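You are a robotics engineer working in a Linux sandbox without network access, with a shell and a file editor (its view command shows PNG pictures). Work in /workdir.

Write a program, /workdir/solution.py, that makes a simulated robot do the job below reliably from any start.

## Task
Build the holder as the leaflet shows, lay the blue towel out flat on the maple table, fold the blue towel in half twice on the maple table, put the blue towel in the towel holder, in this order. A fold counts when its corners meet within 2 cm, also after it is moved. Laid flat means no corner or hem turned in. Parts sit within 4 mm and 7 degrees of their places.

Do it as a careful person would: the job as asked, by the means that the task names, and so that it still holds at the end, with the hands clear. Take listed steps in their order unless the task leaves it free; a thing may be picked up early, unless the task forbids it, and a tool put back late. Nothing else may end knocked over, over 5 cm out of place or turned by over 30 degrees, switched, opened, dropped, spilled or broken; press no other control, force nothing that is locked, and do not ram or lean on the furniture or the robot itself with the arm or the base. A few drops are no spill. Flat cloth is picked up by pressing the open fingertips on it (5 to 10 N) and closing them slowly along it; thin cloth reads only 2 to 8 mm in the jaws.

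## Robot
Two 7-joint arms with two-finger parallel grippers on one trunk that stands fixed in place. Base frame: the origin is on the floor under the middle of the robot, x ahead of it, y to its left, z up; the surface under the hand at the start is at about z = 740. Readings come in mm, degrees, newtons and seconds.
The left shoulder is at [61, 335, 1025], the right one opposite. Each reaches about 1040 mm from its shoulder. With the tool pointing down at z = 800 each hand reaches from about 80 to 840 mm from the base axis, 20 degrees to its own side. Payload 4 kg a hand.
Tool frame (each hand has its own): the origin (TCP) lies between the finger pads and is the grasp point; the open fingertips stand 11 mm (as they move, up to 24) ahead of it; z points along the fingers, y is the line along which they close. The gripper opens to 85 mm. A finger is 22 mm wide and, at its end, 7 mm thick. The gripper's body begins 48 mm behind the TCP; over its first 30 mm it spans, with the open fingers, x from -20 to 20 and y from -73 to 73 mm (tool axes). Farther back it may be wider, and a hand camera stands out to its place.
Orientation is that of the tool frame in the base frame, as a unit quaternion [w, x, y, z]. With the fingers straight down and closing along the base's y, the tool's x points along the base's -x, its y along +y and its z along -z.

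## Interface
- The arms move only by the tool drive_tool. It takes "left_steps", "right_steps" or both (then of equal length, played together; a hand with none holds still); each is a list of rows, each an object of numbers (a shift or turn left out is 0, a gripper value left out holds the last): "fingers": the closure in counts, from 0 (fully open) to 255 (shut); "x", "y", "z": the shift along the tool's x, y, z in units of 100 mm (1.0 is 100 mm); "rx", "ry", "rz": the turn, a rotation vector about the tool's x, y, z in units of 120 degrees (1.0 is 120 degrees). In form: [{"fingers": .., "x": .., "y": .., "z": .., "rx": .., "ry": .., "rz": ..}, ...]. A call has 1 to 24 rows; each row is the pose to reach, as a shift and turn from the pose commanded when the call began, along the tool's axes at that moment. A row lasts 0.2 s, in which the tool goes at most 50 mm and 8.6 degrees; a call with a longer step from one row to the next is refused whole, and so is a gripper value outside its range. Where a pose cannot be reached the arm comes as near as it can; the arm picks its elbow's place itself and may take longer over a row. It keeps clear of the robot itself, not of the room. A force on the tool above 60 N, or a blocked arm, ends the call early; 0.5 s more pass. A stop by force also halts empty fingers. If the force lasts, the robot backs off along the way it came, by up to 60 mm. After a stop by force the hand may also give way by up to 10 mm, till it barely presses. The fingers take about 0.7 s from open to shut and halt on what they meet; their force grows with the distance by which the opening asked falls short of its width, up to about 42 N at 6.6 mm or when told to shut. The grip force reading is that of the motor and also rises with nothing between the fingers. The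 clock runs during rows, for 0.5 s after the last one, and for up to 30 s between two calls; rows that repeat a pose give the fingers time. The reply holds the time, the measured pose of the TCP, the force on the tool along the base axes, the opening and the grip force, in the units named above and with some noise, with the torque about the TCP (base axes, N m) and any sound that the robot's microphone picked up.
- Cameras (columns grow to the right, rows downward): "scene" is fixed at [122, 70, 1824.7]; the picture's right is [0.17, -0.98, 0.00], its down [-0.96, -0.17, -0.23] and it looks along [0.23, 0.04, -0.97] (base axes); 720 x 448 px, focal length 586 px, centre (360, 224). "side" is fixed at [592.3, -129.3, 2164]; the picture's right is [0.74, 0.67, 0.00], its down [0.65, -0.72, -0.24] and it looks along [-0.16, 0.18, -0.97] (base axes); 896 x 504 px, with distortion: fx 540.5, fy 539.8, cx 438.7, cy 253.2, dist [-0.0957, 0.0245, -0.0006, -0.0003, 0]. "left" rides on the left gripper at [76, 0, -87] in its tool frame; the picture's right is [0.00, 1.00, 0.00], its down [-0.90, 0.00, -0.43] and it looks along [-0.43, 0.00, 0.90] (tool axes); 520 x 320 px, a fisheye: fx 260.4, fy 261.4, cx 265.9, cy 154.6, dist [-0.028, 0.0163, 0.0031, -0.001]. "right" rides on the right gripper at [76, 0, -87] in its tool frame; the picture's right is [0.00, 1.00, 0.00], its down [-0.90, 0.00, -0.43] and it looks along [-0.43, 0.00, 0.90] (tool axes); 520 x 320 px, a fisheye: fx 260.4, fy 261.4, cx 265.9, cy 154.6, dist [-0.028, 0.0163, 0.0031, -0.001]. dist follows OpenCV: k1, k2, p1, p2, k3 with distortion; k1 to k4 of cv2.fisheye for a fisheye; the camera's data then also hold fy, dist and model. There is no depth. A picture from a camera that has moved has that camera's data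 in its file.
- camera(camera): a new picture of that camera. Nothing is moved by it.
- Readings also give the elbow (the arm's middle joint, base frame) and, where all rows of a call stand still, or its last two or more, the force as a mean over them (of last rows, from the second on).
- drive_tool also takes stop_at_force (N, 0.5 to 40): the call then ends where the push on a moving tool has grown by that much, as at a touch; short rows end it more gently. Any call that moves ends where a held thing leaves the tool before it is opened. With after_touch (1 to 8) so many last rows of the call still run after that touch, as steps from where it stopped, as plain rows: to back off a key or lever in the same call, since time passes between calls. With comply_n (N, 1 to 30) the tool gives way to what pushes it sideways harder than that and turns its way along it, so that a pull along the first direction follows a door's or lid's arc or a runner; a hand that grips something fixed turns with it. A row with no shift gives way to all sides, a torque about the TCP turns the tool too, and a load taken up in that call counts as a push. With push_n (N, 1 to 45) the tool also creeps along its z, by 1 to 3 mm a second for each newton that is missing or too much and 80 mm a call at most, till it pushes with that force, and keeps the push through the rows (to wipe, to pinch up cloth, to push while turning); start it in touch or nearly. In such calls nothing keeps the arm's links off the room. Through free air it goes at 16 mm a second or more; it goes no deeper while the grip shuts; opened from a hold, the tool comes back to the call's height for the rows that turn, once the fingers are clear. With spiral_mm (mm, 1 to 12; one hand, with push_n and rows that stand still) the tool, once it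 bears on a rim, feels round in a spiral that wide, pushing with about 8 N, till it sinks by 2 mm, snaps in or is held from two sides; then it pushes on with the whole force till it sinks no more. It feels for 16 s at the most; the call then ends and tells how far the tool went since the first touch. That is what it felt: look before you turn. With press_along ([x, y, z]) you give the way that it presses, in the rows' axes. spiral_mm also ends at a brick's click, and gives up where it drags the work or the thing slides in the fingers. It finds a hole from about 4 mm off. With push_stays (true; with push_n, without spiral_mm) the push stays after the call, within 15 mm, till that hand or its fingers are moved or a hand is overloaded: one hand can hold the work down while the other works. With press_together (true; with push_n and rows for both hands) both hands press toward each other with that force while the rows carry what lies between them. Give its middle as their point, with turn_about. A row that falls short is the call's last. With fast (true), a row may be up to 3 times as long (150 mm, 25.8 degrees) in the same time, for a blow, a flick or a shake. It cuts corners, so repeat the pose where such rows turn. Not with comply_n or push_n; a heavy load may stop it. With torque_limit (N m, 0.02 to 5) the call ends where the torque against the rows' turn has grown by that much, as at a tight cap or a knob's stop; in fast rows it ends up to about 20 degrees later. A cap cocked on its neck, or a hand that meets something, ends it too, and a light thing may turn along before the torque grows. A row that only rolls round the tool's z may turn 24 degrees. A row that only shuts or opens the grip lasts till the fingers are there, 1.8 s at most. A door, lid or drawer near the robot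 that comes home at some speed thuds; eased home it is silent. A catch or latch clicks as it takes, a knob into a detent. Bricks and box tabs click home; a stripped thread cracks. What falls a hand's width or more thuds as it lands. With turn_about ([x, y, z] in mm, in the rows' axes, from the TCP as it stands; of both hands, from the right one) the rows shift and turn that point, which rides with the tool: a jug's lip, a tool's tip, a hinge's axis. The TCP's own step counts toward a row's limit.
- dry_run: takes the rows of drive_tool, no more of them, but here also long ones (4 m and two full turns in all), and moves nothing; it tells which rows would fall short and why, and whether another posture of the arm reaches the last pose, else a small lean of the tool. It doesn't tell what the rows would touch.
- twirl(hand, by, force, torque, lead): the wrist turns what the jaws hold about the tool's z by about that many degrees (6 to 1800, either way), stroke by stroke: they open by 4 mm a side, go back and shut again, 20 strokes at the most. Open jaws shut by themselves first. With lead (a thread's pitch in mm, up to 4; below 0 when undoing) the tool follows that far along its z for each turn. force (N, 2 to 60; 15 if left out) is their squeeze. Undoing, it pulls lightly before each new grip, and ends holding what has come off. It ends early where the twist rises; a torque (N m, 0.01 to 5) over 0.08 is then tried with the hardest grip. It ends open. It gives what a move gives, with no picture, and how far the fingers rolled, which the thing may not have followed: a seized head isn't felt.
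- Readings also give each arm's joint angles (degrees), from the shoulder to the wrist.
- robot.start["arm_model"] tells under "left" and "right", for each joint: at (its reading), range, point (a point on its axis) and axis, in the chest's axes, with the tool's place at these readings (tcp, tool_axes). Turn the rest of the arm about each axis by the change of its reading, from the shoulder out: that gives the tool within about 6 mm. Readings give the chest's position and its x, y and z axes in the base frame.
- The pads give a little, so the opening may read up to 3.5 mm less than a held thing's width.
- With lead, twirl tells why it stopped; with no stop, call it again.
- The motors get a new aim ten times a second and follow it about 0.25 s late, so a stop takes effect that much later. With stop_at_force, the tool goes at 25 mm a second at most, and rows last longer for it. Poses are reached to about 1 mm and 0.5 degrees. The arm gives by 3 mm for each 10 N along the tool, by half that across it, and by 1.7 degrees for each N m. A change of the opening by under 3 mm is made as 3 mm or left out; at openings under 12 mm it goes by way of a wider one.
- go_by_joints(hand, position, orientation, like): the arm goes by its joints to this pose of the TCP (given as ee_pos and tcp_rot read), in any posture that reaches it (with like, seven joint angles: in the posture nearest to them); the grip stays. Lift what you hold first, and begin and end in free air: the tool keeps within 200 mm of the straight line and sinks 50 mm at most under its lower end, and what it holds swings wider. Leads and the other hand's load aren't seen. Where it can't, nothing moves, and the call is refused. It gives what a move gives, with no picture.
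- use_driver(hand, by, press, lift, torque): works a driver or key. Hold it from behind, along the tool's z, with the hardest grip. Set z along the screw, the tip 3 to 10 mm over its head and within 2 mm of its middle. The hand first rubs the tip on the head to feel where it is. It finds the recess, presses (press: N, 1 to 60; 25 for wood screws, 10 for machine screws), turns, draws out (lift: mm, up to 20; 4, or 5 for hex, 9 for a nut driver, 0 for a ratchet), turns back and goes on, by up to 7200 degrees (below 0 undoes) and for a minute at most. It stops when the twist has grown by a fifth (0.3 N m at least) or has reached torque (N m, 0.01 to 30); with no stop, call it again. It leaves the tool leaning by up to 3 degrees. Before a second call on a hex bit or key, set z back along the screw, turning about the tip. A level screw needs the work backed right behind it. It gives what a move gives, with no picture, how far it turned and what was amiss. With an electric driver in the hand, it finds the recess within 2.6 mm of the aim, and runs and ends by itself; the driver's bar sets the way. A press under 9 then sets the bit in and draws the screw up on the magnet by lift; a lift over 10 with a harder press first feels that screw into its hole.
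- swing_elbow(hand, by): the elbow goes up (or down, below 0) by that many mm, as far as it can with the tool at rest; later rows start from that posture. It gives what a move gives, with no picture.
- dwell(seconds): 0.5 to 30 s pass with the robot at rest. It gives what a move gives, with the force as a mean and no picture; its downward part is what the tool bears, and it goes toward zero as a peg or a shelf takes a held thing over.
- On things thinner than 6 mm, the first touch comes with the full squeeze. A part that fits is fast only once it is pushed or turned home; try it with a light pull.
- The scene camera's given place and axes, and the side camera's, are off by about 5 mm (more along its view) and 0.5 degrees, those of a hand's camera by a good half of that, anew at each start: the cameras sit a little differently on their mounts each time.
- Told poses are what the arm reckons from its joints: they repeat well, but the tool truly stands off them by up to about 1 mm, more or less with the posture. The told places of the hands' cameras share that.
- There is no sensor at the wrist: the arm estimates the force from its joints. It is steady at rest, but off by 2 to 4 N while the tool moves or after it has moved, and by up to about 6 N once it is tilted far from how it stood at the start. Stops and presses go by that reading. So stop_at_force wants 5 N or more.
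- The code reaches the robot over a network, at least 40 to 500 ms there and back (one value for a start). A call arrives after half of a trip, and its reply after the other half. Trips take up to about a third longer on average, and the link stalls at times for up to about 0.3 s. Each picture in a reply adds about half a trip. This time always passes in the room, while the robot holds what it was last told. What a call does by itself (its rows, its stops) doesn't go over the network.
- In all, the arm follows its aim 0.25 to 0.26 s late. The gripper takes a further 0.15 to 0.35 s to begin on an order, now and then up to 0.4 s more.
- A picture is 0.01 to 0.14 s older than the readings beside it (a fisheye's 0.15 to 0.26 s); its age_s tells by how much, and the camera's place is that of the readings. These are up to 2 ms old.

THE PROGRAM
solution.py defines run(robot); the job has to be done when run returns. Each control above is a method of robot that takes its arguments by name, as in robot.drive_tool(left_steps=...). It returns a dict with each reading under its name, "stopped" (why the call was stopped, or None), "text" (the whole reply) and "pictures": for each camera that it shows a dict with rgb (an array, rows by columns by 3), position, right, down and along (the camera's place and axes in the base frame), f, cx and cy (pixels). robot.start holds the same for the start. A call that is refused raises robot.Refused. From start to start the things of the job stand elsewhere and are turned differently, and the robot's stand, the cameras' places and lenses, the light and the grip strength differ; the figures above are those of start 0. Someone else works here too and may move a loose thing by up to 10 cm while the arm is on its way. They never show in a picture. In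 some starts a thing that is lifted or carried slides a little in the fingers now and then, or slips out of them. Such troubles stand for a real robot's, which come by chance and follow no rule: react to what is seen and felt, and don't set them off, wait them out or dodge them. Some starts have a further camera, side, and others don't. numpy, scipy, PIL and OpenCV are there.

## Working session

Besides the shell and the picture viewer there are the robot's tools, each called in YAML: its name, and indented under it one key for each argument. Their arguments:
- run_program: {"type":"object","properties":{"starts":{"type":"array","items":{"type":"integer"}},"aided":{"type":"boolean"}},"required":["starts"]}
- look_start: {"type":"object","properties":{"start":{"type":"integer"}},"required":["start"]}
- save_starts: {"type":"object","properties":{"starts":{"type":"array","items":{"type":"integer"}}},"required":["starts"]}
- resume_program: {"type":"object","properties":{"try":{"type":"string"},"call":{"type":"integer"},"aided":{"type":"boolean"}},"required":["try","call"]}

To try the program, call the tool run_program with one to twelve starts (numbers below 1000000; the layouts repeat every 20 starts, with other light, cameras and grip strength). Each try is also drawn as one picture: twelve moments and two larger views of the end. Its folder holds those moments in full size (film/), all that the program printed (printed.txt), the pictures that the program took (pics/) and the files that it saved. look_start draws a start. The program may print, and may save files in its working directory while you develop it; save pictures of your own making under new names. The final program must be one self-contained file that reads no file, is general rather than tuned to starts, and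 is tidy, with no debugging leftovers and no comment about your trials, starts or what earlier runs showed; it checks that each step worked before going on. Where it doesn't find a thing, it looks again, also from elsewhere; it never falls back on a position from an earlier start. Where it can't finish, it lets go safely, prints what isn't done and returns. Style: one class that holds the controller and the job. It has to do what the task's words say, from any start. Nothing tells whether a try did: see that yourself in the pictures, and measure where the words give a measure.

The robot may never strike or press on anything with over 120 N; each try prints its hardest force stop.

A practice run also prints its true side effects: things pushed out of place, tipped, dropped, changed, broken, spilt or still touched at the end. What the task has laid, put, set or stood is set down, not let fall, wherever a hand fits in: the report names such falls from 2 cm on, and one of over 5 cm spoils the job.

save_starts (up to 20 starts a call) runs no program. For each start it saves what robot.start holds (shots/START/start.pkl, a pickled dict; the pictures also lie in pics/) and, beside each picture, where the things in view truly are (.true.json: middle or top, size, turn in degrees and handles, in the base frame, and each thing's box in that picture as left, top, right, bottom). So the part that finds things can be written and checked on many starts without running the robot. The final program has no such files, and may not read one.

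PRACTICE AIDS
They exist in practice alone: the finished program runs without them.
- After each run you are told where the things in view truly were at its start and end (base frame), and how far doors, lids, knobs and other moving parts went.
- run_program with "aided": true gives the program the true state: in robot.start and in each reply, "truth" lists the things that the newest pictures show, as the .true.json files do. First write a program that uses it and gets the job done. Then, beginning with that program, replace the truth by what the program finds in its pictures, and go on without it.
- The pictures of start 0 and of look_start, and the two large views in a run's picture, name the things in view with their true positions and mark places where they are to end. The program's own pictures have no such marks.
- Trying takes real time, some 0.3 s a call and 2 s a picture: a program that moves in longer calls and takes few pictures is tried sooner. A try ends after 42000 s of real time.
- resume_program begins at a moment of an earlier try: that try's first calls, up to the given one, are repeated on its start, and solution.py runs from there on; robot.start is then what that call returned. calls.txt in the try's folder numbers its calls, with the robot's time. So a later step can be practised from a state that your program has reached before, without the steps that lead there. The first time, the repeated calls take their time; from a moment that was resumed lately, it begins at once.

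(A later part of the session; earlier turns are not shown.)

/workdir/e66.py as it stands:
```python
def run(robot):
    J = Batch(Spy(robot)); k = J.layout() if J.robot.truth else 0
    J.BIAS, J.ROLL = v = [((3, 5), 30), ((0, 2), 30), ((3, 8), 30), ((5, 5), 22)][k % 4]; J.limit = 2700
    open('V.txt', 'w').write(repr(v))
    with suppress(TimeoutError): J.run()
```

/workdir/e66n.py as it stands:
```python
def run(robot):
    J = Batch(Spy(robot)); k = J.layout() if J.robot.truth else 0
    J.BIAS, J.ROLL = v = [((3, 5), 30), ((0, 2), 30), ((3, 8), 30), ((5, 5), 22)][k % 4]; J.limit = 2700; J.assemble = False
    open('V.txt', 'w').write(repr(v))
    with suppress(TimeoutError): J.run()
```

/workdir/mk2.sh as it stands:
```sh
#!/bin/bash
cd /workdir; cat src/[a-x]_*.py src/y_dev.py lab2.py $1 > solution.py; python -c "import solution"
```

```bash
cd /workdir && cat src/b_move.py src/c_see.py
```

```text
    def __init__(self, robot):
        self.robot, self.reading = robot, robot.start
        self.shoulder = {hand: np.array(robot.start['chest position']) + [61, side * 335, 0] for hand, side in HANDS.items()}
        self.mount = {hand: np.zeros(6) for hand in HANDS}      # each camera's error in shift and turn
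        self.calibrated = set()
        self.tint = dict.fromkeys(HANDS, (0, 0.16, -0.35))      # the most table each camera has seen, and its colour
        self.at, self.sent = {}, {}                             # last aim as a pose, and as TCP place and axes
        self.held = {}                                          # the opening under which a hand has lost its load
        self.base = None
        self.seated = []                                        # the places that hold their slat
        self.lane = None                                        # the free table's range in y, beside the holder
        self.lifted = []                                        # the ways into the cloth from the hems lifted so far
        self.ply = 0.0                                          # what the left jaws read on a ridge of one layer
        for hand in HANDS:
            self.sync(hand)

    # ------------------------------------------------------------------ moving

    def axes(self, hand):
        return Rotation.from_quat(np.roll(self.reading[hand + '_tcp_rot'], -1)).as_matrix()

    def tip(self, hand):
        return self.reading[hand + '_ee_pos'] + TIP * self.axes(hand)[:, 2]

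    def width(self, hand):
        return self.reading[hand + '_grip_width']

    def sync(self, hand):
        """Take the measured pose as the aim. The wrist's joint tells which full turn the yaw is in."""
        axes, tip = self.axes(hand), self.tip(hand)
        yaw, roll, pitch = Rotation.from_matrix(axes * [-1, 1, -1]).as_euler('ZXY', degrees=True)
        forearm = tip - (TIP + WRIST) * axes[:, 2] - self.reading[hand + '_elbow']
        twist = self.reading[hand + '_joint angles'][6] * HANDS[hand]
        self.at[hand] = pose(tip, wrap(yaw, bearing(forearm) - 180 - twist), -pitch, roll)
        self.sent[hand] = tip - TIP * axes[:, 2], axes

    def easy_yaw(self, hand, xy):
        """The yaw at which the wrist is in the middle of its range."""
        return bearing(xy[:2] - self.shoulder[hand][:2]) - 180

    def posture(self, hand, aim):
        """The wrist's bearing and distance from the shoulder, and the lean of an upright arm's upper part."""
        wrist = aim[:3] - (TIP + WRIST) * frame(*aim[3:])[:, 2] - self.shoulder[hand]
        far = np.linalg.norm(wrist)
        lift = np.arccos(np.clip((UPPER_ARM ** 2 + far ** 2 - FOREARM ** 2) / (2 * UPPER_ARM * far), -1, 1))
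        return bearing(wrist), far, np.degrees(np.arccos(wrist[2] / far) - lift)

    def reaches(self, hand, aim, margin=3.0):
        """Whether the arm takes this pose with its elbow ahead of the shoulder and the wrist within its turn."""
        toward, far, lean = self.posture(hand, aim)
        return REACH[0] + margin < far < REACH[1] - margin and lean > 9 and 8 < toward - aim[3] < 352

    def vantage(self, hand, xy, height, yaw=None, slant=0.0, above=0.0):
        """A pose in which the camera, at this height, sees the place this far above the picture's middle."""
        yaw, target = self.easy_yaw(hand, xy) if yaw is None else yaw, np.array([*xy, TABLE + 30])
        for pitch in sorted(range(-55, 16, 4), key=lambda pitch: abs(pitch + 25 - above - slant)):
            sight = frame(yaw, pitch + 25 - above)[:, 2]
            camera = target + sight * (height - target[2]) / sight[2]
            aim = pose(camera - frame(yaw, pitch) @ [76, 0, -87 - TIP], yaw, pitch)
            if self.reaches(hand, aim):
                break
        return aim

    def holding(self, hand, thing, grip):
        """The pose of a hand whose pose in the part's own axes is grip."""
        turned = thing.axes @ frame(*grip[3:]) * [-1, 1, -1]
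        yaw, roll, pitch = Rotation.from_matrix(turned).as_euler('ZXY', degrees=True)
        aim = pose(thing.middle + thing.axes @ grip[:3], yaw, -pitch, roll)
        aim[3] = wrap(yaw, self.posture(hand, aim)[0] - 180)
        return aim

    def tool(self, hand, aim):
        """The TCP's place and axes for a pose, leaning as far as the arm's reach demands."""
        axes, arm = frame(*aim[3:]), aim[:3] - self.shoulder[hand]
        far, long = np.linalg.norm(arm), TIP + WRIST
        least, most = np.arccos(np.clip((far ** 2 + long ** 2 - np.square(REACH)) / (2 * long * far), -1, 1))
        angle = np.arccos(np.clip(axes[:, 2] @ arm / far, -1, 1))
        lean = unit(np.cross(arm, axes[:, 2])) * (np.clip(angle, least, most) - angle)
        axes = Rotation.from_rotvec(lean).as_matrix() @ axes
        return aim[:3] - TIP * axes[:, 2], axes

    def play(self, paths, widths=None, **options):
        """Drive the hands through their poses, one to a row. True if they arrived.

        A load that leaves its hand raises InterruptedError with the place where that happened.
        """
        count = len(next(iter(paths.values())))
        for first in range(0, count, 24):
            span = range(first, min(count, first + 24))
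            rows = {hand + '_steps': [] for hand in paths}
            last = dict(self.sent)
            for hand, i in product(paths, span):
                origin, start = self.sent[hand]
                place, axes = last[hand] = one_row(*last[hand], *self.tool(hand, paths[hand][i]))
                turn = Rotation.from_matrix(start.T @ axes).as_rotvec(degrees=True)
                values = np.concatenate([(place - origin) @ start / 100, turn / 120]).tolist()
                row = dict(zip(('x', 'y', 'z', 'rx', 'ry', 'rz'), values))
                if widths and hand in widths:
                    row['fingers'] = float(np.clip(255 * (1 - np.broadcast_to(widths[hand], count)[i] / OPEN), 0, 255))
                rows[hand + '_steps'].append(row)
            self.reading = self.robot.drive_tool(**rows, **options)
            arrived = [self.arrived(hand, paths[hand][span[-1]], options.get('push_n')) for hand in paths]
            for hand, least in self.held.items():
                if self.width(hand) < least:
                    del self.held[hand]
                    raise InterruptedError(self.tip(hand)[:2])
            if not all(arrived):
                return False
        return True

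    def arrived(self, hand, aim, push):
        """Note where a call has left the hand's aim, and tell whether it is the one asked for."""
        place, axes = self.tool(hand, aim)
        measured = np.array(self.reading[hand + '_ee_pos'])
        off, askew = np.linalg.norm(measured - place), angle_between(axes, self.axes(hand))
        if push and askew < 3:
            measured += 0.3 * push * axes[:, 2]         # the arm gives by this much
            self.at[hand], self.sent[hand] = pose(measured + TIP * axes[:, 2], *aim[3:]), (measured, axes)
        elif self.reading['stopped'] or off > 8 or askew > 3:
            self.sync(hand)
            return False
        else:
            self.at[hand] = aim.copy()
            self.sent[hand] = place if off < 1.5 else measured, axes if askew < 0.7 else self.axes(hand)
        return not self.reading['stopped']

    def trace(self, curve, step=45.0, turn=8.0, hold=0, ease=False, widths=None, **options):
        """Follow a curve, which gives the hands' poses from 0 to 1, in rows of this step and turn."""
        knots = np.linspace(0, 1, 41)
        cost = np.full(40, 1e-6)
        for hand in curve(0):
            tools = [self.tool(hand, curve(u)[hand]) for u in knots]
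            cost = np.maximum(cost, [max(np.linalg.norm(b[0] - a[0]) / step, angle_between(a[1], b[1]) / turn)
                                     for a, b in zip(tools, tools[1:])])
        total = np.concatenate([[0], np.cumsum(cost)])
        gains = np.ones(int(np.ceil(total[-1])) + 2 * ease)
        if ease and len(gains) > 4:
            gains[[0, 1, -2, -1]] = 1 / 3, 2 / 3, 2 / 3, 1 / 3
        rows = [curve(u) for u in np.interp(np.cumsum(gains) / gains.sum() * total[-1], total, knots)]
        rows += rows[-1:] * hold
        return self.play({hand: [row[hand] for row in rows] for hand in rows[0]}, widths, **options)

    def go(self, aims, **options):
        start = {hand: self.at[hand].copy() for hand in aims}
        return self.trace(lambda u: {hand: start[hand] + u * (aims[hand] - start[hand]) for hand in aims}, **options)

    def carry(self, aims, apart=0.0, **options):
        """Take both hands to their poses, turning the line between them and keeping it this long on the way."""
        start = {hand: self.at[hand].copy() for hand in HANDS}
        first, last = ((poses['left'] - poses['right'])[:2] for poses in (start, aims))

        def curve(u):
            gap = (1 - u) * np.linalg.norm(first) + u * np.linalg.norm(last)
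            gap += max(0, apart - gap) * min(1, 6 * u, 6 * (1 - u))
            bulge = gap * heading(bearing(first) + u * wrap(bearing(last) - bearing(first))) - (1 - u) * first - u * last
            return {hand: (1 - u) * start[hand] + u * aims[hand] + pose([*(side * bulge / 2), 0], 0)
                    for hand, side in HANDS.items()}
        return self.trace(curve, **options)

    def shift(self, hands, by, **options):
        return self.go({hand: self.at[hand] + pose(by, 0) for hand in hands}, **options)

    def press(self, hands, force, rows=3, **options):
        """Press along the fingers from where the hands are."""
        return self.play({hand: [self.at[hand]] * rows for hand in hands}, push_n=force, **options)

    def grip(self, hands, width):
        self.held = {hand: least for hand, least in self.held.items() if hand not in hands}
        self.play({hand: [self.at[hand]] * 3 for hand in hands}, {hand: width for hand in hands})

    def untangle(self, hand):
        """Bring an arm whose elbow has gone round the shoulder, or whose wrist has flipped, back to an upright posture."""
        joints = self.reading[hand + '_joint angles']
        if joints[1] > 0 and abs(joints[2]) < 120 and joints[5] > 0:
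            return
        aim = pose([430, np.clip(self.at[hand][1], *self.shoulder[hand][1] + [-150, 150]), 980], self.at[hand][3])
        toward, _, lean = self.posture(hand, aim)
        twist = np.clip(toward - 180 - aim[3], -150, 150)
        aim[3] = toward - 180 - twist
        place, axes = self.tool(hand, aim)
        side = HANDS[hand]
        with suppress(self.robot.Refused):
            self.reading = self.robot.go_by_joints(
                hand=hand, position=place.tolist(), orientation=np.roll(Rotation.from_matrix(axes).as_quat(), 1).tolist(),
                like=[float(-side * toward), float(lean), 0, 95, 0, 70, float(side * twist)])
            self.sync(hand)

    def raise_elbow(self, hand):
        """Swing an elbow that has strayed to the side back over the line from the shoulder to the wrist."""
        aside = heading(self.posture(hand, self.at[hand])[0] + 90)
        if abs((self.reading[hand + '_elbow'] - self.shoulder[hand])[:2] @ aside) > 130:
            with suppress(self.robot.Refused):
                self.reading = self.robot.swing_elbow(hand=hand, by=150)
                self.say('swung ' + hand + str(self.reading[hand + '_elbow']))

    def travel(self, aims, **options):
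        """Go to poses by way of a height that clears everything on the table."""
        def lifted(aim):
            return aim + pose([0, 0, max(0, CLEAR - aim[2])], 0)
        for _ in range(3):
            low = {hand: lifted(self.at[hand]) for hand in aims if self.at[hand][2] < CLEAR - 5}
            if low:
                self.go(low)
            for hand in aims:
                self.untangle(hand)
            down = {hand: aim for hand, aim in aims.items() if aim[2] < CLEAR}
            high = {hand: lifted(aim) for hand, aim in aims.items()}
            there = self.carry(high, 230, **options) if len(high) > 1 else self.go(high, **options)
            if there and (not down or self.go(down)):
                return
        if any(np.linalg.norm(self.at[hand][:3] - aim[:3]) > 80 for hand, aim in aims.items()):
            raise RuntimeError('a hand could not get to its place')

    def use(self, hand):
        """Take the other hand out of this one's way."""
        other, side = ('right', -1) if hand == 'left' else ('left', 1)
        rest = pose([340, side * 560, 960], -180)
        if np.linalg.norm(self.at[other][:3] - rest[:3]) > 10:
            self.travel({other: rest})

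    def set_down(self):
        """Lower whatever is still held, over the free table if that is known, and let go."""
        hands, self.held = list(self.held), {}
        if hands:
            xy = np.mean([self.at[hand][:2] for hand in hands], 0)
            if self.lane:
                self.shift(hands, [*(np.clip(xy, (330, self.lane[0] + 60), (520, self.lane[1] - 50)) - xy), 0])
            self.shift(hands, [0, 0, TABLE + 5 - min(self.at[hand][2] for hand in hands)], step=10, stop_at_force=9)
        for hand in HANDS:
            if self.at[hand][2] < CLEAR or hand in hands:
                self.let_go(hand, self.width(hand))

    # ------------------------------------------------------------------ seeing

    def look(self, hand):
        return self.develop(hand, self.robot.camera(camera=hand)['pictures'][hand], self.width(hand))

    def develop(self, hand, picture, width=OPEN):
        """Turn a hand camera's picture into a view with maps of the materials in it."""
        rgb = picture['rgb'].astype(np.float32)
        view = SimpleNamespace(
            hand=hand, told=np.array(picture['position'], float),
            told_axes=np.array([picture['right'], picture['down'], picture['along']], float).T,
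            focal=np.array([picture['f'], picture['fy']]), centre=np.array([picture['cx'], picture['cy']]),
            dist=np.array(picture['dist'], float), grey=cv2.GaussianBlur(rgb.mean(2), (0, 0), 0.7))
        self.aim(view)
        x, y = np.meshgrid(*((np.arange(n) - c) / f for n, c, f in zip(rgb.shape[1::-1], view.centre, view.focal)))
        angle = radius = np.hypot(x, y) + 1e-9
        for _ in range(3):
            angle = radius / np.polyval([*view.dist[::-1], 1], angle ** 2)
        view.rays = np.dstack([x * np.sin(angle) / radius, y * np.sin(angle) / radius, np.cos(angle)])
        if width > OPEN - 5:
            fingers = (y > 0.56) | ((y > 0.12) & (abs(x) > 0.30) & (abs(x) < 0.28 + 1.7 * y))
        else:
            fingers = (abs(x) < 0.1) | ((y > 0.07) & (abs(x) < 0.23)) | (y > 0.27)
        view.free = (~fingers & (radius < 0.97)).astype(np.float32)
        view.free[[0, 1, -2, -1]] = 0
        red, green, blue = np.moveaxis(np.log(cv2.GaussianBlur(rgb, (0, 0), 0.8) + 4), -1, 0)
        warm, cool = red - green, blue - green
        table = (overhead(view, view.free, TABLE) > 0.99) & (abs(GRID[..., 0] - 390) < 170)
        light, peak, *tones = (overhead(view, image, TABLE)[table]
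                               for image in (green, cv2.dilate(rgb.max(2), np.ones((3, 3))), warm, cool))
        maple = (light > np.percentile(light, 80) - 0.35) & (peak < 252) & (tones[1] < -0.15)
        if maple.sum() > self.tint[hand][0]:
            self.tint[hand] = maple.sum(), *(np.median(tone[maple]) for tone in tones)
        warm, cool = warm - self.tint[hand][1], cool - self.tint[hand][2]
        redness = warm + 0.45 * cool        # shadows leave this as it is
        level = np.percentile(view.grey[view.free > 0], 75)
        lit = np.clip((view.grey / level - 0.12) / 0.15, 0, 1)
        view.walnut = np.clip((redness - 0.075) / 0.04, -1, 1) * lit * view.free
        slope = np.hypot(np.hypot(*np.gradient(np.log(view.grey + 0.1 * level))),
                         np.hypot(*np.gradient(np.clip(redness, -0.02, 0.17))) * 5 * lit)
        view.ridge = (slope / np.hypot(cv2.dilate(slope, np.ones((5, 5))), 0.05)) ** 2 * view.free
        view.blueness = cool - warm         # 0 on the table, 0.4 on white and over 1 on the towel's blue
        striped = cv2.morphologyEx((view.blueness > 0.7).astype(np.uint8), cv2.MORPH_CLOSE, disc(17))
        view.coloured = view.free * ((cv2.dilate(rgb[..., 0], disc(3)) < 250) | (striped > 0))      # glare hides the colour
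        return view

    def aim(self, view):
        """Place the view's camera by what is known of its mount."""
        shift, turn = self.mount[view.hand][:3], self.mount[view.hand][3:]
        view.place = view.told + view.told_axes @ shift
        view.axes = view.told_axes @ Rotation.from_rotvec(turn, degrees=True).as_matrix()

    def edges(self, view, thing, others, span):
        """The part's visible outline points, their normals, and how many pixels off the edge is found."""
        points, normals = outline(thing, view.place)
        step = normals * np.linalg.norm(points - view.place, axis=1, keepdims=True) / view.focal[0]
        offsets = np.arange(-span - 1, span + 1.1, 0.5)
        probes = points[:, None] + offsets[:, None] * step[:, None]
        keep = sample(view, view.free, probes).min(1) > 0.99
        for other in others:
            keep &= ~hits(other, view.place, points + 3 * step) & ~hits(other, view.place, points)
        profile = sample(view, view.grey, probes)
        rise = (profile[:, 2:] - profile[:, :-2]) / (profile.mean(1, keepdims=True) + 15)
        peak = np.argmax((rise * np.exp(-(offsets[1:-1] / span) ** 2 / 2))[:, 1:-1], 1) + 1
        before, top, after = (rise[np.arange(len(rise)), peak + k] for k in (-1, 0, 1))
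        found = offsets[peak + 1] + 0.25 * np.clip((after - before) / np.maximum(2 * top - before - after, 1e-6), -2, 2)
        return points[keep], normals[keep], found[keep], np.clip(top[keep] / 0.12, 0, 1) ** 2

    def fit(self, thing, views, others=(), calibrate=False, spans=(9, 6, 4, 3, 2.5, 2.5)):
        """Move the part, and if asked the camera's mount, onto the edges seen. Gives the share that fits."""
        hand, share = views[0].hand, 0.0
        spread = np.array([30, 30, 10, 1, 3, 3, 3, 0.3, 0.3, 0.3])      # part, edge blur, camera shift and turn
        spread[3:] *= 1 if calibrate else 1e-3
        for span in spans:
            rows, found, weights = [], [], []
            for view in views:
                points, normals, offsets, strength = self.edges(view, thing, others, span)
                rays = points - view.place
                gain = normals * view.focal[0] / np.linalg.norm(rays, axis=1, keepdims=True)
                rows.append(np.column_stack([
                    gain[:, :2], np.radians(np.cross(points - thing.middle, gain)[:, 2]), np.ones(len(gain)),
                    -gain @ view.axes, -np.radians(np.cross(rays, gain)) @ view.axes]))
                found.append(offsets)
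                weights.append(strength)
            rows, found, weights = np.vstack(rows), np.concatenate(found), np.concatenate(weights)
            if len(found) < 20:
                return 0.0
            prior = np.concatenate([np.zeros(4), -self.mount[hand] * calibrate])
            error = found
            for width in (span, span / 2, span / 4, span / 4):
                weighted = rows.T * weights / (1 + (error / width) ** 2)
                change = np.linalg.solve(weighted @ rows + np.diag(spread ** -2.0),
                                         weighted @ found + prior * spread ** -2.0)
                error = found - rows @ change
            vars(thing).update(vars(standing(BASE, thing.middle[:2] + change[:2], TABLE, thing.yaw + change[2])))
            if calibrate:
                self.mount[hand] = self.mount[hand] + change[4:]
                for view in views:
                    self.aim(view)
            share = float(np.mean((abs(error) < 1.2) & (weights > 0.1)))
        return share

    def see_slats(self, views):
        """The loose slats that show in the views."""
        grooves = [standing(GROOVE, local(self.base, 0, side * GROOVE_OFFSET), TABLE + BASE[2] - GROOVE[2], self.base.yaw)
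                   for side in (-1, 1)]
        table = standing((600, 1110, 0), (420, self.base.middle[1] + 305), TABLE, 0)
        known = [self.slat_place(name) for name in self.seated]
        sizes, found = [SIDE, SIDE, CROSS][len(known):], []
        while sizes:
            for view in views:
                rays = view.rays @ view.axes.T
                ground = view.place[:2] + rays[..., :2] * (TABLE - view.place[2]) / np.minimum(rays[..., 2:], -0.01)
                on_base, *others = (hits(thing, view.place, view.place + rays)
                                    for thing in (self.base, *grooves, *known, *found))
                new = view.free * inside(table, ground) * ~np.any(others, 0)
                plain = sum(cv2.erode(new * region, np.ones((5, 5))) for region in (on_base, ~on_base))
                maps = np.dstack([np.where(on_base, 0.5, view.walnut) * new, (view.ridge - 0.3) * plain])
                view.unexplained = cv2.GaussianBlur(maps.astype(np.float32), (0, 0), 0.6)
            score, slat = best_slat(sizes, views)
            self.say(slat and f'  see{len(views)} {score:.2f} {slat.size[0]} {slat.middle} {slat.yaw:.0f} up{slat.axes[:, 2] * 10}' or 'none', [])
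            if score < 0.3:
                break
            slat.score = score
            found.append(slat)
            sizes.remove(slat.size)
        return found

    def towel_in(self, views, z=TABLE + 2):
        """The towel's outline and top views of what all views agree on at this height; None if it does not show."""
        tones = [np.where(overhead(view, view.coloured, z) > 0.99, overhead(view, view.blueness, z), np.nan) for view in views]
        low, high = (np.nan_to_num(extreme.reduce(tones)) for extreme in (np.fmin, np.fmax))
        pale = np.clip((low - 0.2) / 0.1, 0, 1)
        near = cv2.dilate((high > 0.8).astype(np.uint8), disc(23))
        _, labels = cv2.connectedComponents(near * (pale > 0.5))
        areas = np.bincount(labels[high > 0.8], minlength=2)[1:]
        if areas.max() * CELL ** 2 < 5000:
            return None
        cloth = (labels == areas.argmax() + 1) & (low > 0.35 * cv2.dilate(low, disc(5)))
        cloth = cv2.morphologyEx(cloth.astype(np.uint8), cv2.MORPH_CLOSE, disc(9))
        shape = max(cv2.findContours(cloth, cv2.RETR_EXTERNAL, cv2.CHAIN_APPROX_NONE)[0], key=len)
        outline = GRID[shape[:, 0, 1], shape[:, 0, 0]]
        corners, stray, gaps = four_sides(outline)
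        return SimpleNamespace(
            blue=np.clip((low - 0.55) / 0.3, 0, 1), white=pale * np.clip((1 - high) / 0.3, 0, 1), cloth=cloth,
            other=(pale > 0.5) & (near == 0), outline=outline, corners=corners, stray=stray, gaps=gaps,
            sides=np.linalg.norm(corners - np.roll(corners, -1, 0), axis=1), middle=GRID[cloth > 0].mean(0),
            share=cloth.sum() * CELL ** 2 / np.prod(TOWEL))
```

```bash
cd /workdir && cat src/d_build.py src/y_dev.py; cat mock.py
```

```text
    # ------------------------------------------------------------------ building the holder

    def slat_place(self, name):
        """Where a slat belongs on the base as last seen."""
        base, top = self.base, TABLE + BASE[2]
        if name == 'cross':
            return standing(CROSS, local(base, NOTCH_OFFSET), top, base.yaw + 90)
        return standing(SIDE, local(base, 0, GROOVE_OFFSET if name == 'left' else -GROOVE_OFFSET), top - GROOVE[2], base.yaw)

    def see_base(self, views):
        """Find the base in the views, and with it the mount of a camera not yet calibrated. True if it was found."""
        view = views[-1]
        guesses = [(self.base.middle[:2], self.base.yaw)] if self.base else []
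        for xy, yaw in chain(guesses, oblongs(overhead(view, view.walnut, TABLE + BASE[2]), BASE, 20, 0.4)):
            known, mount = self.base, self.mount[view.hand]
            self.base = standing(BASE, xy, TABLE, yaw)
            slats = [self.slat_place(name) for name in self.seated]
            if self.fit(self.base, views, slats, view.hand not in self.calibrated, (9, 9, 9, 6, 6, 4, 3, 2.5, 2.5)) > 0.7:
                return True
            self.base, self.mount[view.hand] = known, mount
            for other in views:
                self.aim(other)
        return False

    def find_base(self, hand, yaw=None):
        """Look for the base where it was, then from higher up along the table."""
        places = [(np.array([380.0, y]), 1180) for y in (-200, -50, -350, 150)]
        self.use(hand)
        for xy, height in ([(self.base.middle[:2], 1060)] if self.base else []) + places:
            for _ in range(2):
                self.travel({hand: self.vantage(hand, xy, height, yaw)}, widths={} if self.held else {hand: OPEN}, hold=1)
                if not self.see_base([self.look(hand)]):
                    break
                if height < 1100 and np.linalg.norm(self.base.middle[:2] - xy) < 30:
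                    return
                xy, height = self.base.middle[:2], 1060
        raise RuntimeError('the base of the holder was not found')

    def calibrate(self, hand):
        """Learn how the hand's camera sits from views of the base with the hand turned and shifted."""
        for _ in range(3):
            self.find_base(hand)
            views = []
            for yaw, across in ((-260, 0), (-180, 80), (-180, -80), (-100, 0)):
                aim = self.vantage(hand, local(self.base, 0, across), 1035, self.base.yaw + yaw)
                if self.reaches(hand, aim):
                    with suppress(RuntimeError):
                        self.travel({hand: aim}, hold=1)
                        views.append(self.look(hand))
            if len(views) > 1 and self.see_base(views):
                self.calibrated.add(hand)
                return
        raise RuntimeError('a camera could not be calibrated')

    def inspect(self, slat):
        """Three views across a slat, from the hand that is nearer to it."""
        hand, xy = 'left' if slat.middle[1] > 0 else 'right', slat.middle[:2]
        self.use(hand)
        yaw = wrap(slat.yaw - 90, self.easy_yaw(hand, xy), 180)
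        views = []
        for slant in (-21, 0, 21):
            self.travel({hand: self.vantage(hand, xy, 1030, yaw, slant, 14)}, widths={hand: OPEN}, hold=1)
            views.append(self.look(hand))
        return views

    def find_slat(self, size, near):
        """Look for a slat of this size near a place, then all along the table. Gives it and the others seen."""
        for spot in (near, *(np.array([380.0, y]) for y in (500, 300, 100, -100, -300))):
            hand = 'left' if spot[1] > 0 else 'right'
            self.use(hand)
            self.travel({hand: self.vantage(hand, spot, 1150, -180)}, widths={hand: OPEN}, hold=1)
            slats = self.see_slats([self.look(hand)]) or [standing(size, spot, TABLE, 0)]
            guess = min(slats, key=lambda slat: np.linalg.norm(slat.middle[:2] - spot))
            for _ in range(3):
                slats = self.see_slats(self.inspect(guess))
                slat = min((slat for slat in slats if slat.size == size), default=None,
                           key=lambda slat: np.linalg.norm(slat.middle[:2] - near) - 400 * slat.score)
                if slat is None:
                    break
                if np.linalg.norm((slat.middle - guess.middle)[:2]) < 45 and abs(wrap(slat.yaw - guess.yaw, 0, 180)) < 20:
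                    return slat, [other for other in slats if other is not slat]
                guess = slat
        raise RuntimeError('a slat was not found')

    def stand(self, size):
        """Where on the base the left hand leaves a slat for the right one."""
        return standing(size, local(self.base, 0, 50), TABLE + BASE[2], self.base.yaw)

    def plan(self, hand, slat, name, along=0.0):
        """The most upright grip on the slat's faces with which the hand brings it to its seat, else to the stand."""
        goals = [(name, False)] + [(name, True)] * (name == 'cross') if (hand, name) != ('left', 'right') else []
        for goals in (goals, [('stand', False)] * (hand == 'left')):
            for pitch, yaw, (goal, turned) in product(sorted(range(-36, 29, 2), key=abs), (-180, 0), goals):
                plan = SimpleNamespace(grip=pose([along, 0, slat.size[2] / 2 - BITE], yaw, pitch), size=slat.size,
                                       goal=goal, turned=turned)
                tilts = (-6, 6) if goal in HANDS else (0,)
                aims = [self.holding(hand, thing, plan.grip) + pose([0, 0, up], 0, tilt)
                        for thing, some in ((slat, (0,)), (self.target(plan), tilts))
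                        for up, tilt in product((-5, max(0, CARRY - foot(thing))), some)]
                if all(self.reaches(hand, aim, 5) and abs(self.posture(hand, aim)[0] - 180 - aim[3]) < 162 for aim in aims):
                    return plan
        return None

    def target(self, plan):
        seat = self.stand(plan.size) if plan.goal == 'stand' else self.slat_place(plan.goal)
        return standing(seat.size, seat.middle[:2], foot(seat), seat.yaw + 180 * plan.turned)

    def grasp(self, hand, thing, grip, width, depth):
        """Move in along the fingers and close on a slat that is this wide. True if the hand has it."""
        aim = self.holding(hand, thing, grip)
        back = pose(-frame(*aim[3:])[:, 2], 0)
        self.travel({hand: aim + (depth + 14) * back}, widths={hand: min(width + 14, OPEN)})
        if not self.go({hand: aim}, step=8, stop_at_force=10):
            self.go({hand: self.at[hand] + 3 * back})
        if np.linalg.norm(self.at[hand][:3] - aim[:3]) < 8:
            self.grip([hand], 0)
            if abs(self.width(hand) - width) < 4.5:
                self.held[hand] = width - 6
                return True
        self.let_go(hand, width)
        return False

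    def let_go(self, hand, width=SIDE[1]):
        self.grip([hand], min(width + 14, OPEN))
        self.shift([hand], -(BITE + 25) * self.axes(hand)[:, 2], step=25)

    def lift(self, hand, thing):
        """Raise a grasped slat to where it clears the others and the towel."""
        self.shift([hand], [0, 0, CARRY + 25 - foot(thing)], step=14, ease=True)

    def crowding(self, slat, others):
        """The direction in which a lying slat has to move for the fingers to fit beside it, if any."""
        across = heading(slat.yaw + 90)
        for side, other in product((1, -1), others):
            beside = slat.middle[:2] + side * np.outer(np.arange(0, slat.size[2] / 2 + 42, 4), across)
            if other.axes[2, 2] > 0.7 and inside(other, beside, 6).any():
                return -side * across
        return None

    def nudge(self, hand, slat, toward):
        """Press on the slat, on its upper edge if it stands steeply, and drag it."""
        steep = abs(slat.axes[2, 2]) > 0.6
        spot = slat.middle + slat.axes @ (np.sign(slat.axes[2]) * slat.size / 2 * [0, 1, steep])
        aim = pose(spot + [*(4 * toward * steep), 0], wrap(slat.yaw, self.easy_yaw(hand, spot), 180))
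        self.travel({hand: aim + pose([0, 0, 20], 0)}, widths={hand: 0})
        self.go({hand: aim - pose([0, 0, 10], 0)}, step=4, stop_at_force=6)
        self.shift([hand], [*(toward * (70 if steep else 45)), 0], step=3, push_n=8 if steep else 12)
        self.shift([hand], [0, 0, 40])

    def turn_upright(self, giver, taker, slat, name, end):
        """Pick a lying slat up by its edges and pass it to the other hand. Gives that hand's plan."""
        side, face = 1 if taker == 'left' else -1, np.sign(slat.axes[2, 1])
        meeting = standing(slat.size, (410, self.base.middle[1] + 215), CARRY,
                           20 * side + 90 * (1 + face * side), 0, 45 * face)
        depth = 4 + drawn_back(slat.size[2])
        for along, pitch, yaw in product((32 * end, -32 * end), sorted(range(-20, 21, 4), key=abs), (-180, 0)):
            edges = pose([along, -face * depth, 0], yaw, pitch, -90 * face * np.cos(np.radians(yaw)))
            plan = self.plan(taker, meeting, name, -along)
            if plan and all(self.reaches(giver, self.holding(giver, thing, edges), -35) for thing in (slat, meeting)):
                break
        else:
            return None
        if not self.grasp(giver, slat, edges, slat.size[2], depth):
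            return None
        self.lift(giver, slat)
        self.go({giver: self.holding(giver, meeting, edges)}, step=30, ease=True)
        taken = self.grasp(taker, meeting, plan.grip, SIDE[1], BITE + 25)
        if not taken:
            self.go({giver: self.holding(giver, standing(slat.size, meeting.middle[:2], TABLE - 2, meeting.yaw, 0, 90 * face), edges)},
                    step=8, stop_at_force=9)
        self.let_go(giver, slat.size[2])
        self.use(taker)
        return plan if taken else None

    def approach(self, hand, plan):
        """Carry the held slat to the base, and see where the base is now."""
        over = standing(plan.size, local(self.base, 45, 135), CARRY, self.target(plan).yaw)
        for _ in range(2):
            self.untangle(hand)
            if self.go({hand: self.holding(hand, over, plan.grip)}, step=35, ease=True, hold=1):
                break
        if not self.see_base([self.look(hand)]):
            self.find_base(hand, self.at[hand][3])
        self.say(f'base {self.base.middle[:2]} {self.base.yaw:.2f}', [hand])

    def seat_slat(self, hand, plan):
        """Lower the held slat into its place by feel. True if it is there."""
        seat = self.target(plan)
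        depth = rim = {'cross': 48.0, 'stand': 0.0}.get(plan.goal, GROOVE[2])

        def aim(along, across, height, tilt=0.0):
            xy = local(seat, along + seat.size[2] / 2 * np.sin(np.radians(tilt)), across)
            return self.holding(hand, standing(seat.size, xy, foot(seat) + rim + height, seat.yaw, tilt), plan.grip)

        def lower(along, across=0.0, end=-depth - 3):
            """Come down at this offset till the slat bears, and tell how far under the rim that is."""
            self.go({hand: aim(along, across, end)}, step=4, stop_at_force=9)
            return aim(0, 0, 0)[2] - self.tip(hand)[2]

        def hop(sunk, along):
            self.play({hand: [self.at[hand] + pose([0, 0, 2], 0), aim(along, 0, 2 - sunk)]})
            return lower(along)

        if plan.goal == 'stand':
            self.go({hand: aim(0, 0, 30)}, step=30, ease=True)
            lower(0, 0, -12)
            return True
        aside = 17 * np.sign((self.base.middle - seat.middle)[:2] @ heading(seat.yaw + 90))
        for lead, wide in ((1, 3.5), (-1, 5.0), (1, 7.0), (-1, 9.0)):
            self.go({hand: aim(7 * lead, aside, 30)}, step=30, ease=True)
            # Setting the slat down beside its seat levels it in the fingers and gives the rim's height.
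            rim -= lower(7 * lead, aside, -14)
            self.say(f'rim {rim:.1f}', [hand])
            self.shift([hand], [0, 0, 4])
            sweep = np.interp(np.arange(15), [0, 7, 12, 14], [-wide, wide, -wide, 0])
            if plan.goal == 'cross':
                self.play({hand: [aim(7 * lead, -wide, 3), *(aim(7 * lead, across, -3.5) for across in sweep)]})
                sunk = lower(7 * lead)
                self.say(f'swept {sunk:.1f}', [hand])
                if 4 < sunk < 19:       # only one end is in its notch
                    self.play({hand: [aim(7 * lead, 1.5 * across, -sunk - 3.5) for across in sweep]})
                    sunk = lower(7 * lead)
                    self.say(f'swept again {sunk:.1f}', [hand])
                offsets = SEARCH if sunk > 16 else ()
            else:
                back, tilt = -lead * 3 * wide, lead * 6
                self.play({hand: [aim(back, -wide, 3, tilt), *(aim(back, across, -3.5, tilt) for across in sweep),
                                  aim(back, 0, -8, tilt), aim(back / 2, 0, -8, tilt), aim(0, 0, -8, tilt),
                                  aim(lead, 0, -8, tilt / 2)]})
                sunk = lower(lead)
                self.say(f'swept {sunk:.1f}', [hand])
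                offsets = lead * np.arange(3.5, 14, 2.5) if sunk > 3 else ()
            for along in offsets:
                if sunk < depth - 2.5:
                    sunk = hop(sunk, along)
                    self.say(f'hop {along} {sunk:.1f}', [hand])
            if sunk >= depth - 2.5:
                return True
            self.shift([hand], [0, 0, 2 * max(sunk, 0) + 12], step=10)
            self.approach(hand, plan)
            seat = self.target(plan)
        self.go({hand: aim(0, aside, 30)}, step=30, ease=True)
        lower(0, aside, -14)
        return False

    def sits(self, hand, name):
        """Whether the slat's upper edge is felt at its proper height near both ends."""
        seat = self.slat_place(name)
        for along in (-65, 65):
            xy = local(seat, along)
            aim = self.footing(hand, xy, wrap(seat.yaw, self.at[hand][3], 180), 0, foot(seat) + seat.size[2])
            self.go({hand: aim + pose([0, 0, 20], 0)}, widths={hand: 0}, hold=2)
            self.go({hand: aim - pose([0, 0, 8], 0)}, step=3, stop_at_force=8)
            self.press([hand], 12)
            off = self.tip(hand)[2] - aim[2]
            self.say(f'top {name} {off:.1f}', [hand])
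            self.shift([hand], [0, 0, 25])
            if not -8 < off < 3.5:
                return False
        return True

    def pick_slat(self, name, slat, others, misses):
        """Take the slat as it stands or lies, or else move it to lie better. Gives the hand that has it and its plan."""
        hand, other = ('left', 'right') if slat.middle[1] > 120 else ('right', 'left')
        on_base = inside(self.base, slat.middle[:2])
        away = self.crowding(slat, others + [self.slat_place(seated) for seated in self.seated])
        self.use(hand)
        if slat.axes[2, 2] > 0.96 and misses % 3 < 2:
            plan = self.plan(hand, slat, name)
            if not plan or not self.grasp(hand, slat, plan.grip, SIDE[1], BITE):
                return hand, None
            if on_base and slat.size == SIDE:
                self.shift([hand], [0, 0, TABLE + BASE[2] + 30 - foot(slat)], step=14, ease=True)
            else:
                self.lift(hand, slat)
                self.approach(hand, plan)
            return hand, plan
        if abs(slat.axes[2, 2]) < 0.6 and away is None and misses % 3 < 2:
            plan = self.turn_upright(hand, other, slat, name, (-1) ** misses)
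            if plan:
                self.approach(other, plan)
            return other, plan
        rising = slat.axes[:2, 2] * np.sign(slat.axes[2, 2])
        if away is None and 0.1 < abs(slat.axes[2, 2]) < 0.98:
            away = -unit(rising)
        elif away is None:
            away = heading(wrap(slat.yaw, 0, 180) - 90 * np.sign(slat.middle[1] - self.base.middle[1] - 200))
        self.nudge(hand, slat, away)
        return hand, None

    def install(self, name):
        """Bring a slat to its seat, wherever it stands or has fallen."""
        size, near, misses, passed = self.slat_place(name).size, np.array([380.0, 540.0]), 0, False
        for _ in range(16):
            if passed or inside(self.base, near, 40):
                self.find_base('right')
            slat, others = (self.stand(size), []) if passed else self.find_slat(size, near)
            misses = misses + 1 if np.linalg.norm(slat.middle[:2] - near) < 6 and not passed else 0
            near, passed = slat.middle[:2], False
            try:
                hand, plan = self.pick_slat(name, slat, others, misses)
                if plan:
                    there = self.seat_slat(hand, plan)
                    near, misses, passed = self.tip(hand)[:2], -1, plan.goal == 'stand'
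                    self.let_go(hand)
                    if there and not passed and self.sits(hand, name):
                        return self.seated.append(name)
            except InterruptedError as slip:
                near, misses = slip.args[0], -1
                self.say('SLIPPED')
                self.set_down()
        raise RuntimeError('a slat did not go into its place')

    def build_holder(self):
        for hand in ('right', 'left'):
            self.calibrate(hand)
        for name in ('right', 'left', 'cross'):
            self.install(name)


import pickle, time, sys
np.set_printoptions(precision=1, suppress=True, linewidth=200)
class Spy:
    def __init__(s, robot):
        s.r = robot; s.Refused = robot.Refused; s.start = robot.start; s.n = 0; s.calls = 0; s.truth = robot.start.get('truth'); s.T = time.time(); s.last = None
        if 'left_ee_pos' not in s.start or 'chest position' not in s.start: s.start = s.dwell(seconds=0.5)
    def camera(s, camera):
        r = s.r.camera(camera=camera); s.n += 1; s.calls += 1; c = dict(r['pictures'][camera])
        if 'truth' in r: c['truth'] = s.truth = r['truth']
        c['reading'] = s.last and {k: v for k, v in s.last.items() if k not in ('pictures', 'text', 'arm_model', 'truth')}
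        pickle.dump(c, open(f'p{s.n:03d}_{camera}_{sys._getframe(2).f_code.co_name.replace("_", "")}.pkl', 'wb')); return r
    def __getattr__(s, name):
        def f(**k):
            r = getattr(s.r, name)(**k); s.calls += 1
            if 'left_ee_pos' in r: s.last = r
            with open('log.txt', 'a') as o: o.write(f"#{s.calls} {sys._getframe(1).f_code.co_name} { {a: b for a, b in k.items() if 'steps' not in a} } {r['text']}\n")
            return r
        return f
class Dev(TowelJob):
    def say(s, tag, hs=HANDS):
        r = s.reading
        with open('say.txt', 'a') as o: print(tag, f"#{s.robot.calls} t{r['clock']:.0f}({time.time()-s.robot.T:.0f})", (r['stopped'] or '')[:7], *[f"{h[0]}: {s.tip(h)} F{r[h+'_contact_force']} w{r[h+'_grip_width']}" for h in hs], file=o)
    inject = 0; rng = None
    def play(s, paths, widths=None, **k):
        h = next(iter(paths))
        if s.inject and h in s.held and s.held[h] > 2 and not k and not widths and len(paths[h]) > 4:
            s.rng = s.rng or np.random.default_rng(int(s.robot.start['left_ee_pos'][0] * 1000 + s.robot.start['pictures']['left']['f'] * 100))
            if s.rng.random() < 0.3:
                s.inject -= 1; i = int(s.rng.integers(2, len(paths[h]))); w = s.held.pop(h) + 6
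                TowelJob.play(s, {h: paths[h][:i + 1]}, {h: [0] * (i - 1) + [w + 12] * 2}); s.say('INJECT', [h]); s.held = {}
                raise InterruptedError(s.tip(h)[:2])
        return TowelJob.play(s, paths, widths, **k)
    def true(s, name, cam=None):
        if cam: s.robot.camera(cam)
        return [t for t in s.robot.truth if t['name'] == name]
    def layout(s):
        B = s.true('slat board')[0]['centre']
        L = [(360,461),(397,461),(392,469),(395,462),(367,467),(367,461),(390,461),(380,465),(380,415),(371,460),(369,470),(405,469),(380,468),(364,569),(359,466),(409,411),(384,466),(372,567),(396,462),(385,520)]
        return int(np.argmin(np.linalg.norm(np.array(L) - B[:2], axis=1)))
    def towel_in(s, views, *a):
        t = TowelJob.towel_in(s, views, *a); T = s.true('blue towel') if s.robot.truth else []
        m = f'SEE p{s.robot.n} ' + (f'stray {t.stray:.0f} gaps {t.gaps.round()} sides {t.sides.round()} mid {t.middle.round()}' if t else 'none')
        if T:
            C = np.array(T[0]['own_corners']); d = lambda i, j: round(float(np.linalg.norm(C[i] - C[j])))
            m += f" | open {T[0]['lies_open']} top {T[0]['top_z']:.0f} L {d(0,3)} {d(1,2)} S {d(0,1)} {d(2,3)} D {d(0,2)} {d(1,3)} {(C - [0,0,740]).astype(int).tolist()}".replace(', ', ',')
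        s.say(m, []); return t
    def cn(s, tag='', cam='scene'):
        r = s.robot.r.camera(camera=cam); T = [t for t in r['truth'] if t['name'] == 'blue towel']
        if not T: s.say(tag + ' unseen', []); return None
        C = np.array(T[0]['own_corners']); d = lambda i, j: round(float(np.linalg.norm(C[i] - C[j])))
        s.say(f"{tag} open {T[0]['lies_open']} top {T[0]['top_z']:.0f} L {d(0,3)} {d(1,2)} S {d(0,1)} {d(2,3)} D {d(0,2)} {d(1,3)} {(C - [0,0,740]).astype(int).tolist()}".replace(', ', ','), []); return C
    def load(s, mounts):
        s.mount = {h: np.array(m) for h, m in mounts.items()}; s.calibrated = set(HANDS); s.robot.truth = s.robot.r.camera(camera='scene')['truth']
        B = [t for t in s.true('towel holder') if 'centre' in t][0]; s.base = standing(BASE, B['centre'][:2], TABLE, B['yaw'] + 90)
"""Kinematic stand-in for smoke tests: python mock.py layout [layout...]"""
import sys,os,pickle,json,glob,numpy as np,cv2,importlib.util,io,contextlib,traceback
from scipy.spatial.transform import Rotation as Ro
sp=importlib.util.spec_from_file_location('sol','/workdir/solution.py'); S=importlib.util.module_from_spec(sp); sp.loader.exec_module(S)
class Mock:
    class Refused(Exception): pass
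    def __init__(s,n):
        st=pickle.load(open(f'/workdir/shots/{n}/start.pkl','rb')); T={}
        for f in glob.glob(f'/workdir/shots/{n}/**/*.true.json',recursive=True):
            j=json.load(open(f))
            for t in (j if isinstance(j,list) else j['things']):
                if 'centre' in t: T[(t['name'],tuple(t['centre']))]=t
        s.T=list(T.values()); s.P={}
        for i,t in enumerate(s.T):
            sz={'towel holder':S.BASE,'side slat':S.SIDE,'cross slat':S.CROSS,'slat board':(290,140,12)}.get(t['name'])
            if sz: s.P[i]=S.standing(sz,t['centre'][:2],752 if sz[1]==10 else 740,t['yaw']+90)
            if t['name']=='towel holder': s.base=s.P[i]
        s.towel=S.standing((392,275,2),(390,[t for t in s.T if t['name']=='blue towel'][0]['centre'][1]),740,88)
        s.H={h:dict(p=np.array(st[h+'_ee_pos']),R=np.diag([-1.,1,-1]),w=85.,yaw=0.,held=None) for h in S.HANDS}
        for h in S.HANDS: s.H[h]['R']=S.frame(-180); s.H[h]['yaw']=-180.
        s.t=0; s.calls=0; s.pics=0; s.start=s.read(); s.start['truth']=s.truth()
    def truth(s):
        for i,p in s.P.items(): s.T[i]=dict(s.T[i],centre=p.middle.round().tolist(),yaw=p.yaw-90,tilt=0)
        return [dict(t,own_corners=[[0,0,0]]*4,top_z=750) for t in s.T]
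    def read(s,stopped=None):
        r={'stopped':stopped,'text':'','clock':s.t,'chest position':[0,0,1025]}
        for h,H in s.H.items():
            sh=np.array([61,335 if h=='left' else -335,1025]); w=H['p']-309*H['R'][:,2]; q=S.bearing(w-sh)-180-H['yaw']
            far=np.linalg.norm(w-sh); lean=np.degrees(np.arccos((w-sh)[2]/far)-np.arccos(np.clip((421**2+far**2-314**2)/(842*far),-1,1)))
            if s.calls>3 and lean<3: print('   MOCK lean',h,round(lean),H['p'].round(),s.calls)
            if s.calls>3 and (abs(q)>178 or not 262<np.linalg.norm(w-sh)<712): print('   MOCK reach',h,round(q),round(np.linalg.norm(w-sh)),H['p'].round())
            r.update({h+'_ee_pos':H['p'].tolist(),h+'_tcp_rot':np.roll(Ro.from_matrix(H['R']).as_quat(),1).tolist(),h+'_grip_width':H['w'],h+'_contact_force':[0,0,0],h+'_elbow':sh.tolist(),h+'_joint angles':[0,20,0,0,0,70]+[q if h=='left' else -q]})
        return r
    def dwell(s,seconds): s.t+=seconds; return s.read()
    def drive_tool(s,stop_at_force=None,push_n=None,**k):
        stopped=None; s.calls+=1
        for h,H in s.H.items():
            rows=k.get(h+'_steps')
            if not rows: continue
            assert 1<=len(rows)<=24; p0,R0=H['p'].copy(),H['R'].copy()
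            for r in rows:
                p=p0+R0@np.array([r['x'],r['y'],r['z']])*100; R=R0@Ro.from_rotvec(np.array([r['rx'],r['ry'],r['rz']])*120,degrees=True).as_matrix()
                if np.linalg.norm(p-H['p'])>50.01*(3 if k.get('fast') else 1) or S.angle_between(R,H['R'])>8.61*(3 if k.get('fast') else 1): raise s.Refused(f'step {np.linalg.norm(p-H["p"])} {S.angle_between(R,H["R"])}')
                H['p'],H['R']=p,R; H['yaw']=S.wrap(Ro.from_matrix(R*[-1,1,-1]).as_euler('ZXY',degrees=True)[0],H['yaw']); tip=p+24*R[:,2]
                if 'fingers' in r:
                    H['w']=85*(1-r['fingers']/255)
                    if H['w']>11: H['held']=None
                    elif H['held'] is None:
                        for P in s.P.values():
                            if P.size[1]==10 and np.linalg.norm((P.middle-tip)[:2])<8 and tip[2]<815: H['held']=(P,tip[2]-P.middle[2]); H['rel']=R.T@P.axes
                    H['w']=10. if H['held'] else max(H['w'],2.5 if s.towel.size[0]>300 else 5)
                if H['held']:
                    P,dz=H['held']; P.middle=tip-[0,0,dz]; P.axes=R@H['rel']; P.yaw=S.bearing(P.axes[:,0]); d=(P.middle-s.base.middle)@s.base.axes
                    if stop_at_force:
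                        floor=(747 if np.hypot(d[0],abs(d[1])-98)<2 else 753 if abs(abs(d[1])-98)<2 else 759) if P.size==S.SIDE else (759 if np.hypot(d[0]-110,d[1])<2 else 783 if abs(d[0]-110)<2 else 807)
                        e=floor-(P.middle[2]-P.size[2]/2)
                        if e>0: H['p'][2]+=e; P.middle[2]+=e; stopped='force'; break
            if h=='right' and abs(H["w"]-23)<0.2 and H['p'][2]<805 and 'fingers' in rows[0] and s.H['left']['p'][2]<805 and abs(s.H["left"]["w"]-23)<0.2:
                m=(s.H['left']['p']+H['p'])[:2]/2; L=s.towel.size[0]
                s.towel=S.standing((275,195,2),m+[0,75],740,0) if L>300 else S.standing((195,137,2),m+[0,55],740,0) if not S.inside(s.base,m) else S.standing((195,137,2),S.local(s.base,-18),760,s.base.yaw)
            tip=H['p']+24*H['R'][:,2]
            if push_n: H['p'][2]+=max([P.middle[2]+P.size[2]/2 for P in s.P.values() if P.size[1]==10 and S.inside(P,tip[:2],3)]+[20*S.inside(s.base,H['p'][:2])+742])-tip[2]
        s.t+=0.2*max(len(k.get(h+'_steps',[])) for h in S.HANDS)+0.7
        return s.read(stopped)
    def camera(s,camera):
        s.pics+=1
        if camera not in s.H: return {'pictures':{camera:{}},'truth':s.truth()}
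        H=s.H[camera]; R=H['R']; A=R@np.array([[0,1,0],[-0.9015,0,-0.4328],[-0.4328,0,0.9015]]).T; o=H['p']+R@[76,0,-87]
        x,y=np.meshgrid((np.arange(520)-260)/260,(np.arange(320)-160)/260); a=np.hypot(x,y)+1e-9; D=np.dstack([x/a*np.sin(a),y/a*np.sin(a),np.cos(a)])@A.T
        at=lambda z:o+D*((z-o[2])/np.minimum(D[...,2],-1e-3))[...,None]
        im=np.zeros((320,520,3))+[215,180,120]; G=at(742); m=S.inside(s.towel,G[...,:2]); im[m]=[60,110,170]
        im[m&(((G[...,:2]-s.towel.middle[:2])@S.heading(s.towel.yaw+90)+120)%39.5<13)]=[215,210,195]
        for P in sorted(s.P.values(),key=lambda P:(P.size[1]==10,-np.linalg.norm(P.middle-o))):
            im[S.hits(P,o,o+D)]=[225,220,205] if P.size[1]==140 else [80,50,32]; G=at(P.middle[2]+P.size[2]/2)[...,:2]
            if P.size[1]!=140: im[S.inside(P,G)]=[150,105,75]
            if P.size==S.SIDE: im[S.inside(S.standing((12,10,1),S.local(P,110),0,P.yaw),G)]=[40,25,15]
            if P.size==S.BASE:
                for sg in (1,-1): im[S.inside(S.standing(S.GROOVE,S.local(P,0,sg*98),0,P.yaw),G)]=[40,22,15]
        if s.towel.middle[2]>755: im[S.inside(s.towel,at(765)[...,:2])]=[60,110,170]
        return {'truth':s.truth(),'pictures':{camera:dict(rgb=im.astype(np.uint8),position=o,right=A[:,0],down=A[:,1],along=A[:,2],f=260,fy=260,cx=260,cy=160,dist=[0,0,0,0])}}
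os.makedirs('/tmp/mock',exist_ok=True); os.chdir('/tmp/mock')
for n in sys.argv[1:]:
    m=Mock(int(n)); out=io.StringIO()
    try:
        with contextlib.redirect_stdout(out): S.run(m)
    except Exception: out.write('CRASH '+traceback.format_exc()[-900:])
    L=out.getvalue().split('\n'); bad=[i for i,l in enumerate(L) if 'CRASH' in l]
    print(n,'t',round(m.t),'calls',m.calls,'pics',m.pics,*(L if os.environ.get('V') else [l for l in L if 'MOCK' in l or 'FAIL' in l or 'ot done' in l][:8]+(L[bad[0]:] if bad else [])),sep='\n' if bad or os.environ.get('V') else ' ')
```

```bash
cd /workdir && ./mk2.sh e66n.py && for n in 0 1 2 3; do rm -f /tmp/mock/say.txt /tmp/mock/log.txt; python mock.py $n; grep -n "hung\|low\|free\|BEGIN" /tmp/mock/say.txt | cut -c1-100 | head -30; sed -n 44,56p /tmp/mock/log.txt | cut -c1-100; done 2>&1 | head -120
```

```text
0 t 159 calls 74 pics 30    MOCK lean left 1 [324. 191. 923.] 49
2:BEGIN 1 #28 t40(5) 
5:BEGIN 2 #48 t81(6) 
8:BEGIN 4 #69 t117(7) 
11:BEGIN 5 #96 t159(8) 
#60 play {} 
#61 play {} 
#62 play {} 
#63 play {} 
#64 play {} 
#65 play {} 
#66 play {} 
#67 play {} 
#70 play {} 
#71 play {} 
#72 play {'stop_at_force': 9} 
#73 play {'push_n': 7} 
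#74 play {'push_n': 7} 
1 t 159 calls 74 pics 30    MOCK lean left 0 [324. 201. 923.] 49
2:BEGIN 1 #28 t40(5) 
5:BEGIN 2 #48 t81(6) 
8:BEGIN 4 #69 t117(7) 
11:BEGIN 5 #96 t159(8) 
#60 play {} 
#61 play {} 
#62 play {} 
#63 play {} 
#64 play {} 
#65 play {} 
#66 play {} 
#67 play {} 
#70 play {} 
#71 play {} 
#72 play {'stop_at_force': 9} 
#73 play {'push_n': 7} 
#74 play {'push_n': 7} 
2 t 159 calls 74 pics 30    MOCK lean left 1 [323. 192. 923.] 49
2:BEGIN 1 #28 t40(5) 
5:BEGIN 2 #48 t81(6) 
8:BEGIN 4 #69 t117(7) 
11:BEGIN 5 #96 t159(8) 
#60 play {} 
#61 play {} 
#62 play {} 
#63 play {} 
#64 play {} 
#65 play {} 
#66 play {} 
#67 play {} 
#70 play {} 
#71 play {} 
#72 play {'stop_at_force': 9} 
#73 play {'push_n': 7} 
#74 play {'push_n': 7} 
3 t 159 calls 74 pics 30    MOCK lean left 1 [324. 193. 923.] 49
2:BEGIN 1 #28 t40(5) 
5:BEGIN 2 #48 t82(5) 
8:BEGIN 4 #69 t117(6) 
11:BEGIN 5 #96 t159(8) 
#60 play {} 
#61 play {} 
#62 play {} 
#63 play {} 
#64 play {} 
#65 play {} 
#66 play {} 
#67 play {} 
#70 play {} 
#71 play {} 
#72 play {'stop_at_force': 9} 
#73 play {'push_n': 7} 
#74 play {'push_n': 7} 
```

```bash
cd /workdir && ./mk2.sh e66.py && python mock.py 12 13 2>&1 | tail -5
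```

```text
12 t 350 calls 170 pics 46
13 t 357 calls 174 pics 49    MOCK lean left -5 [324. 280. 923.] 149
```

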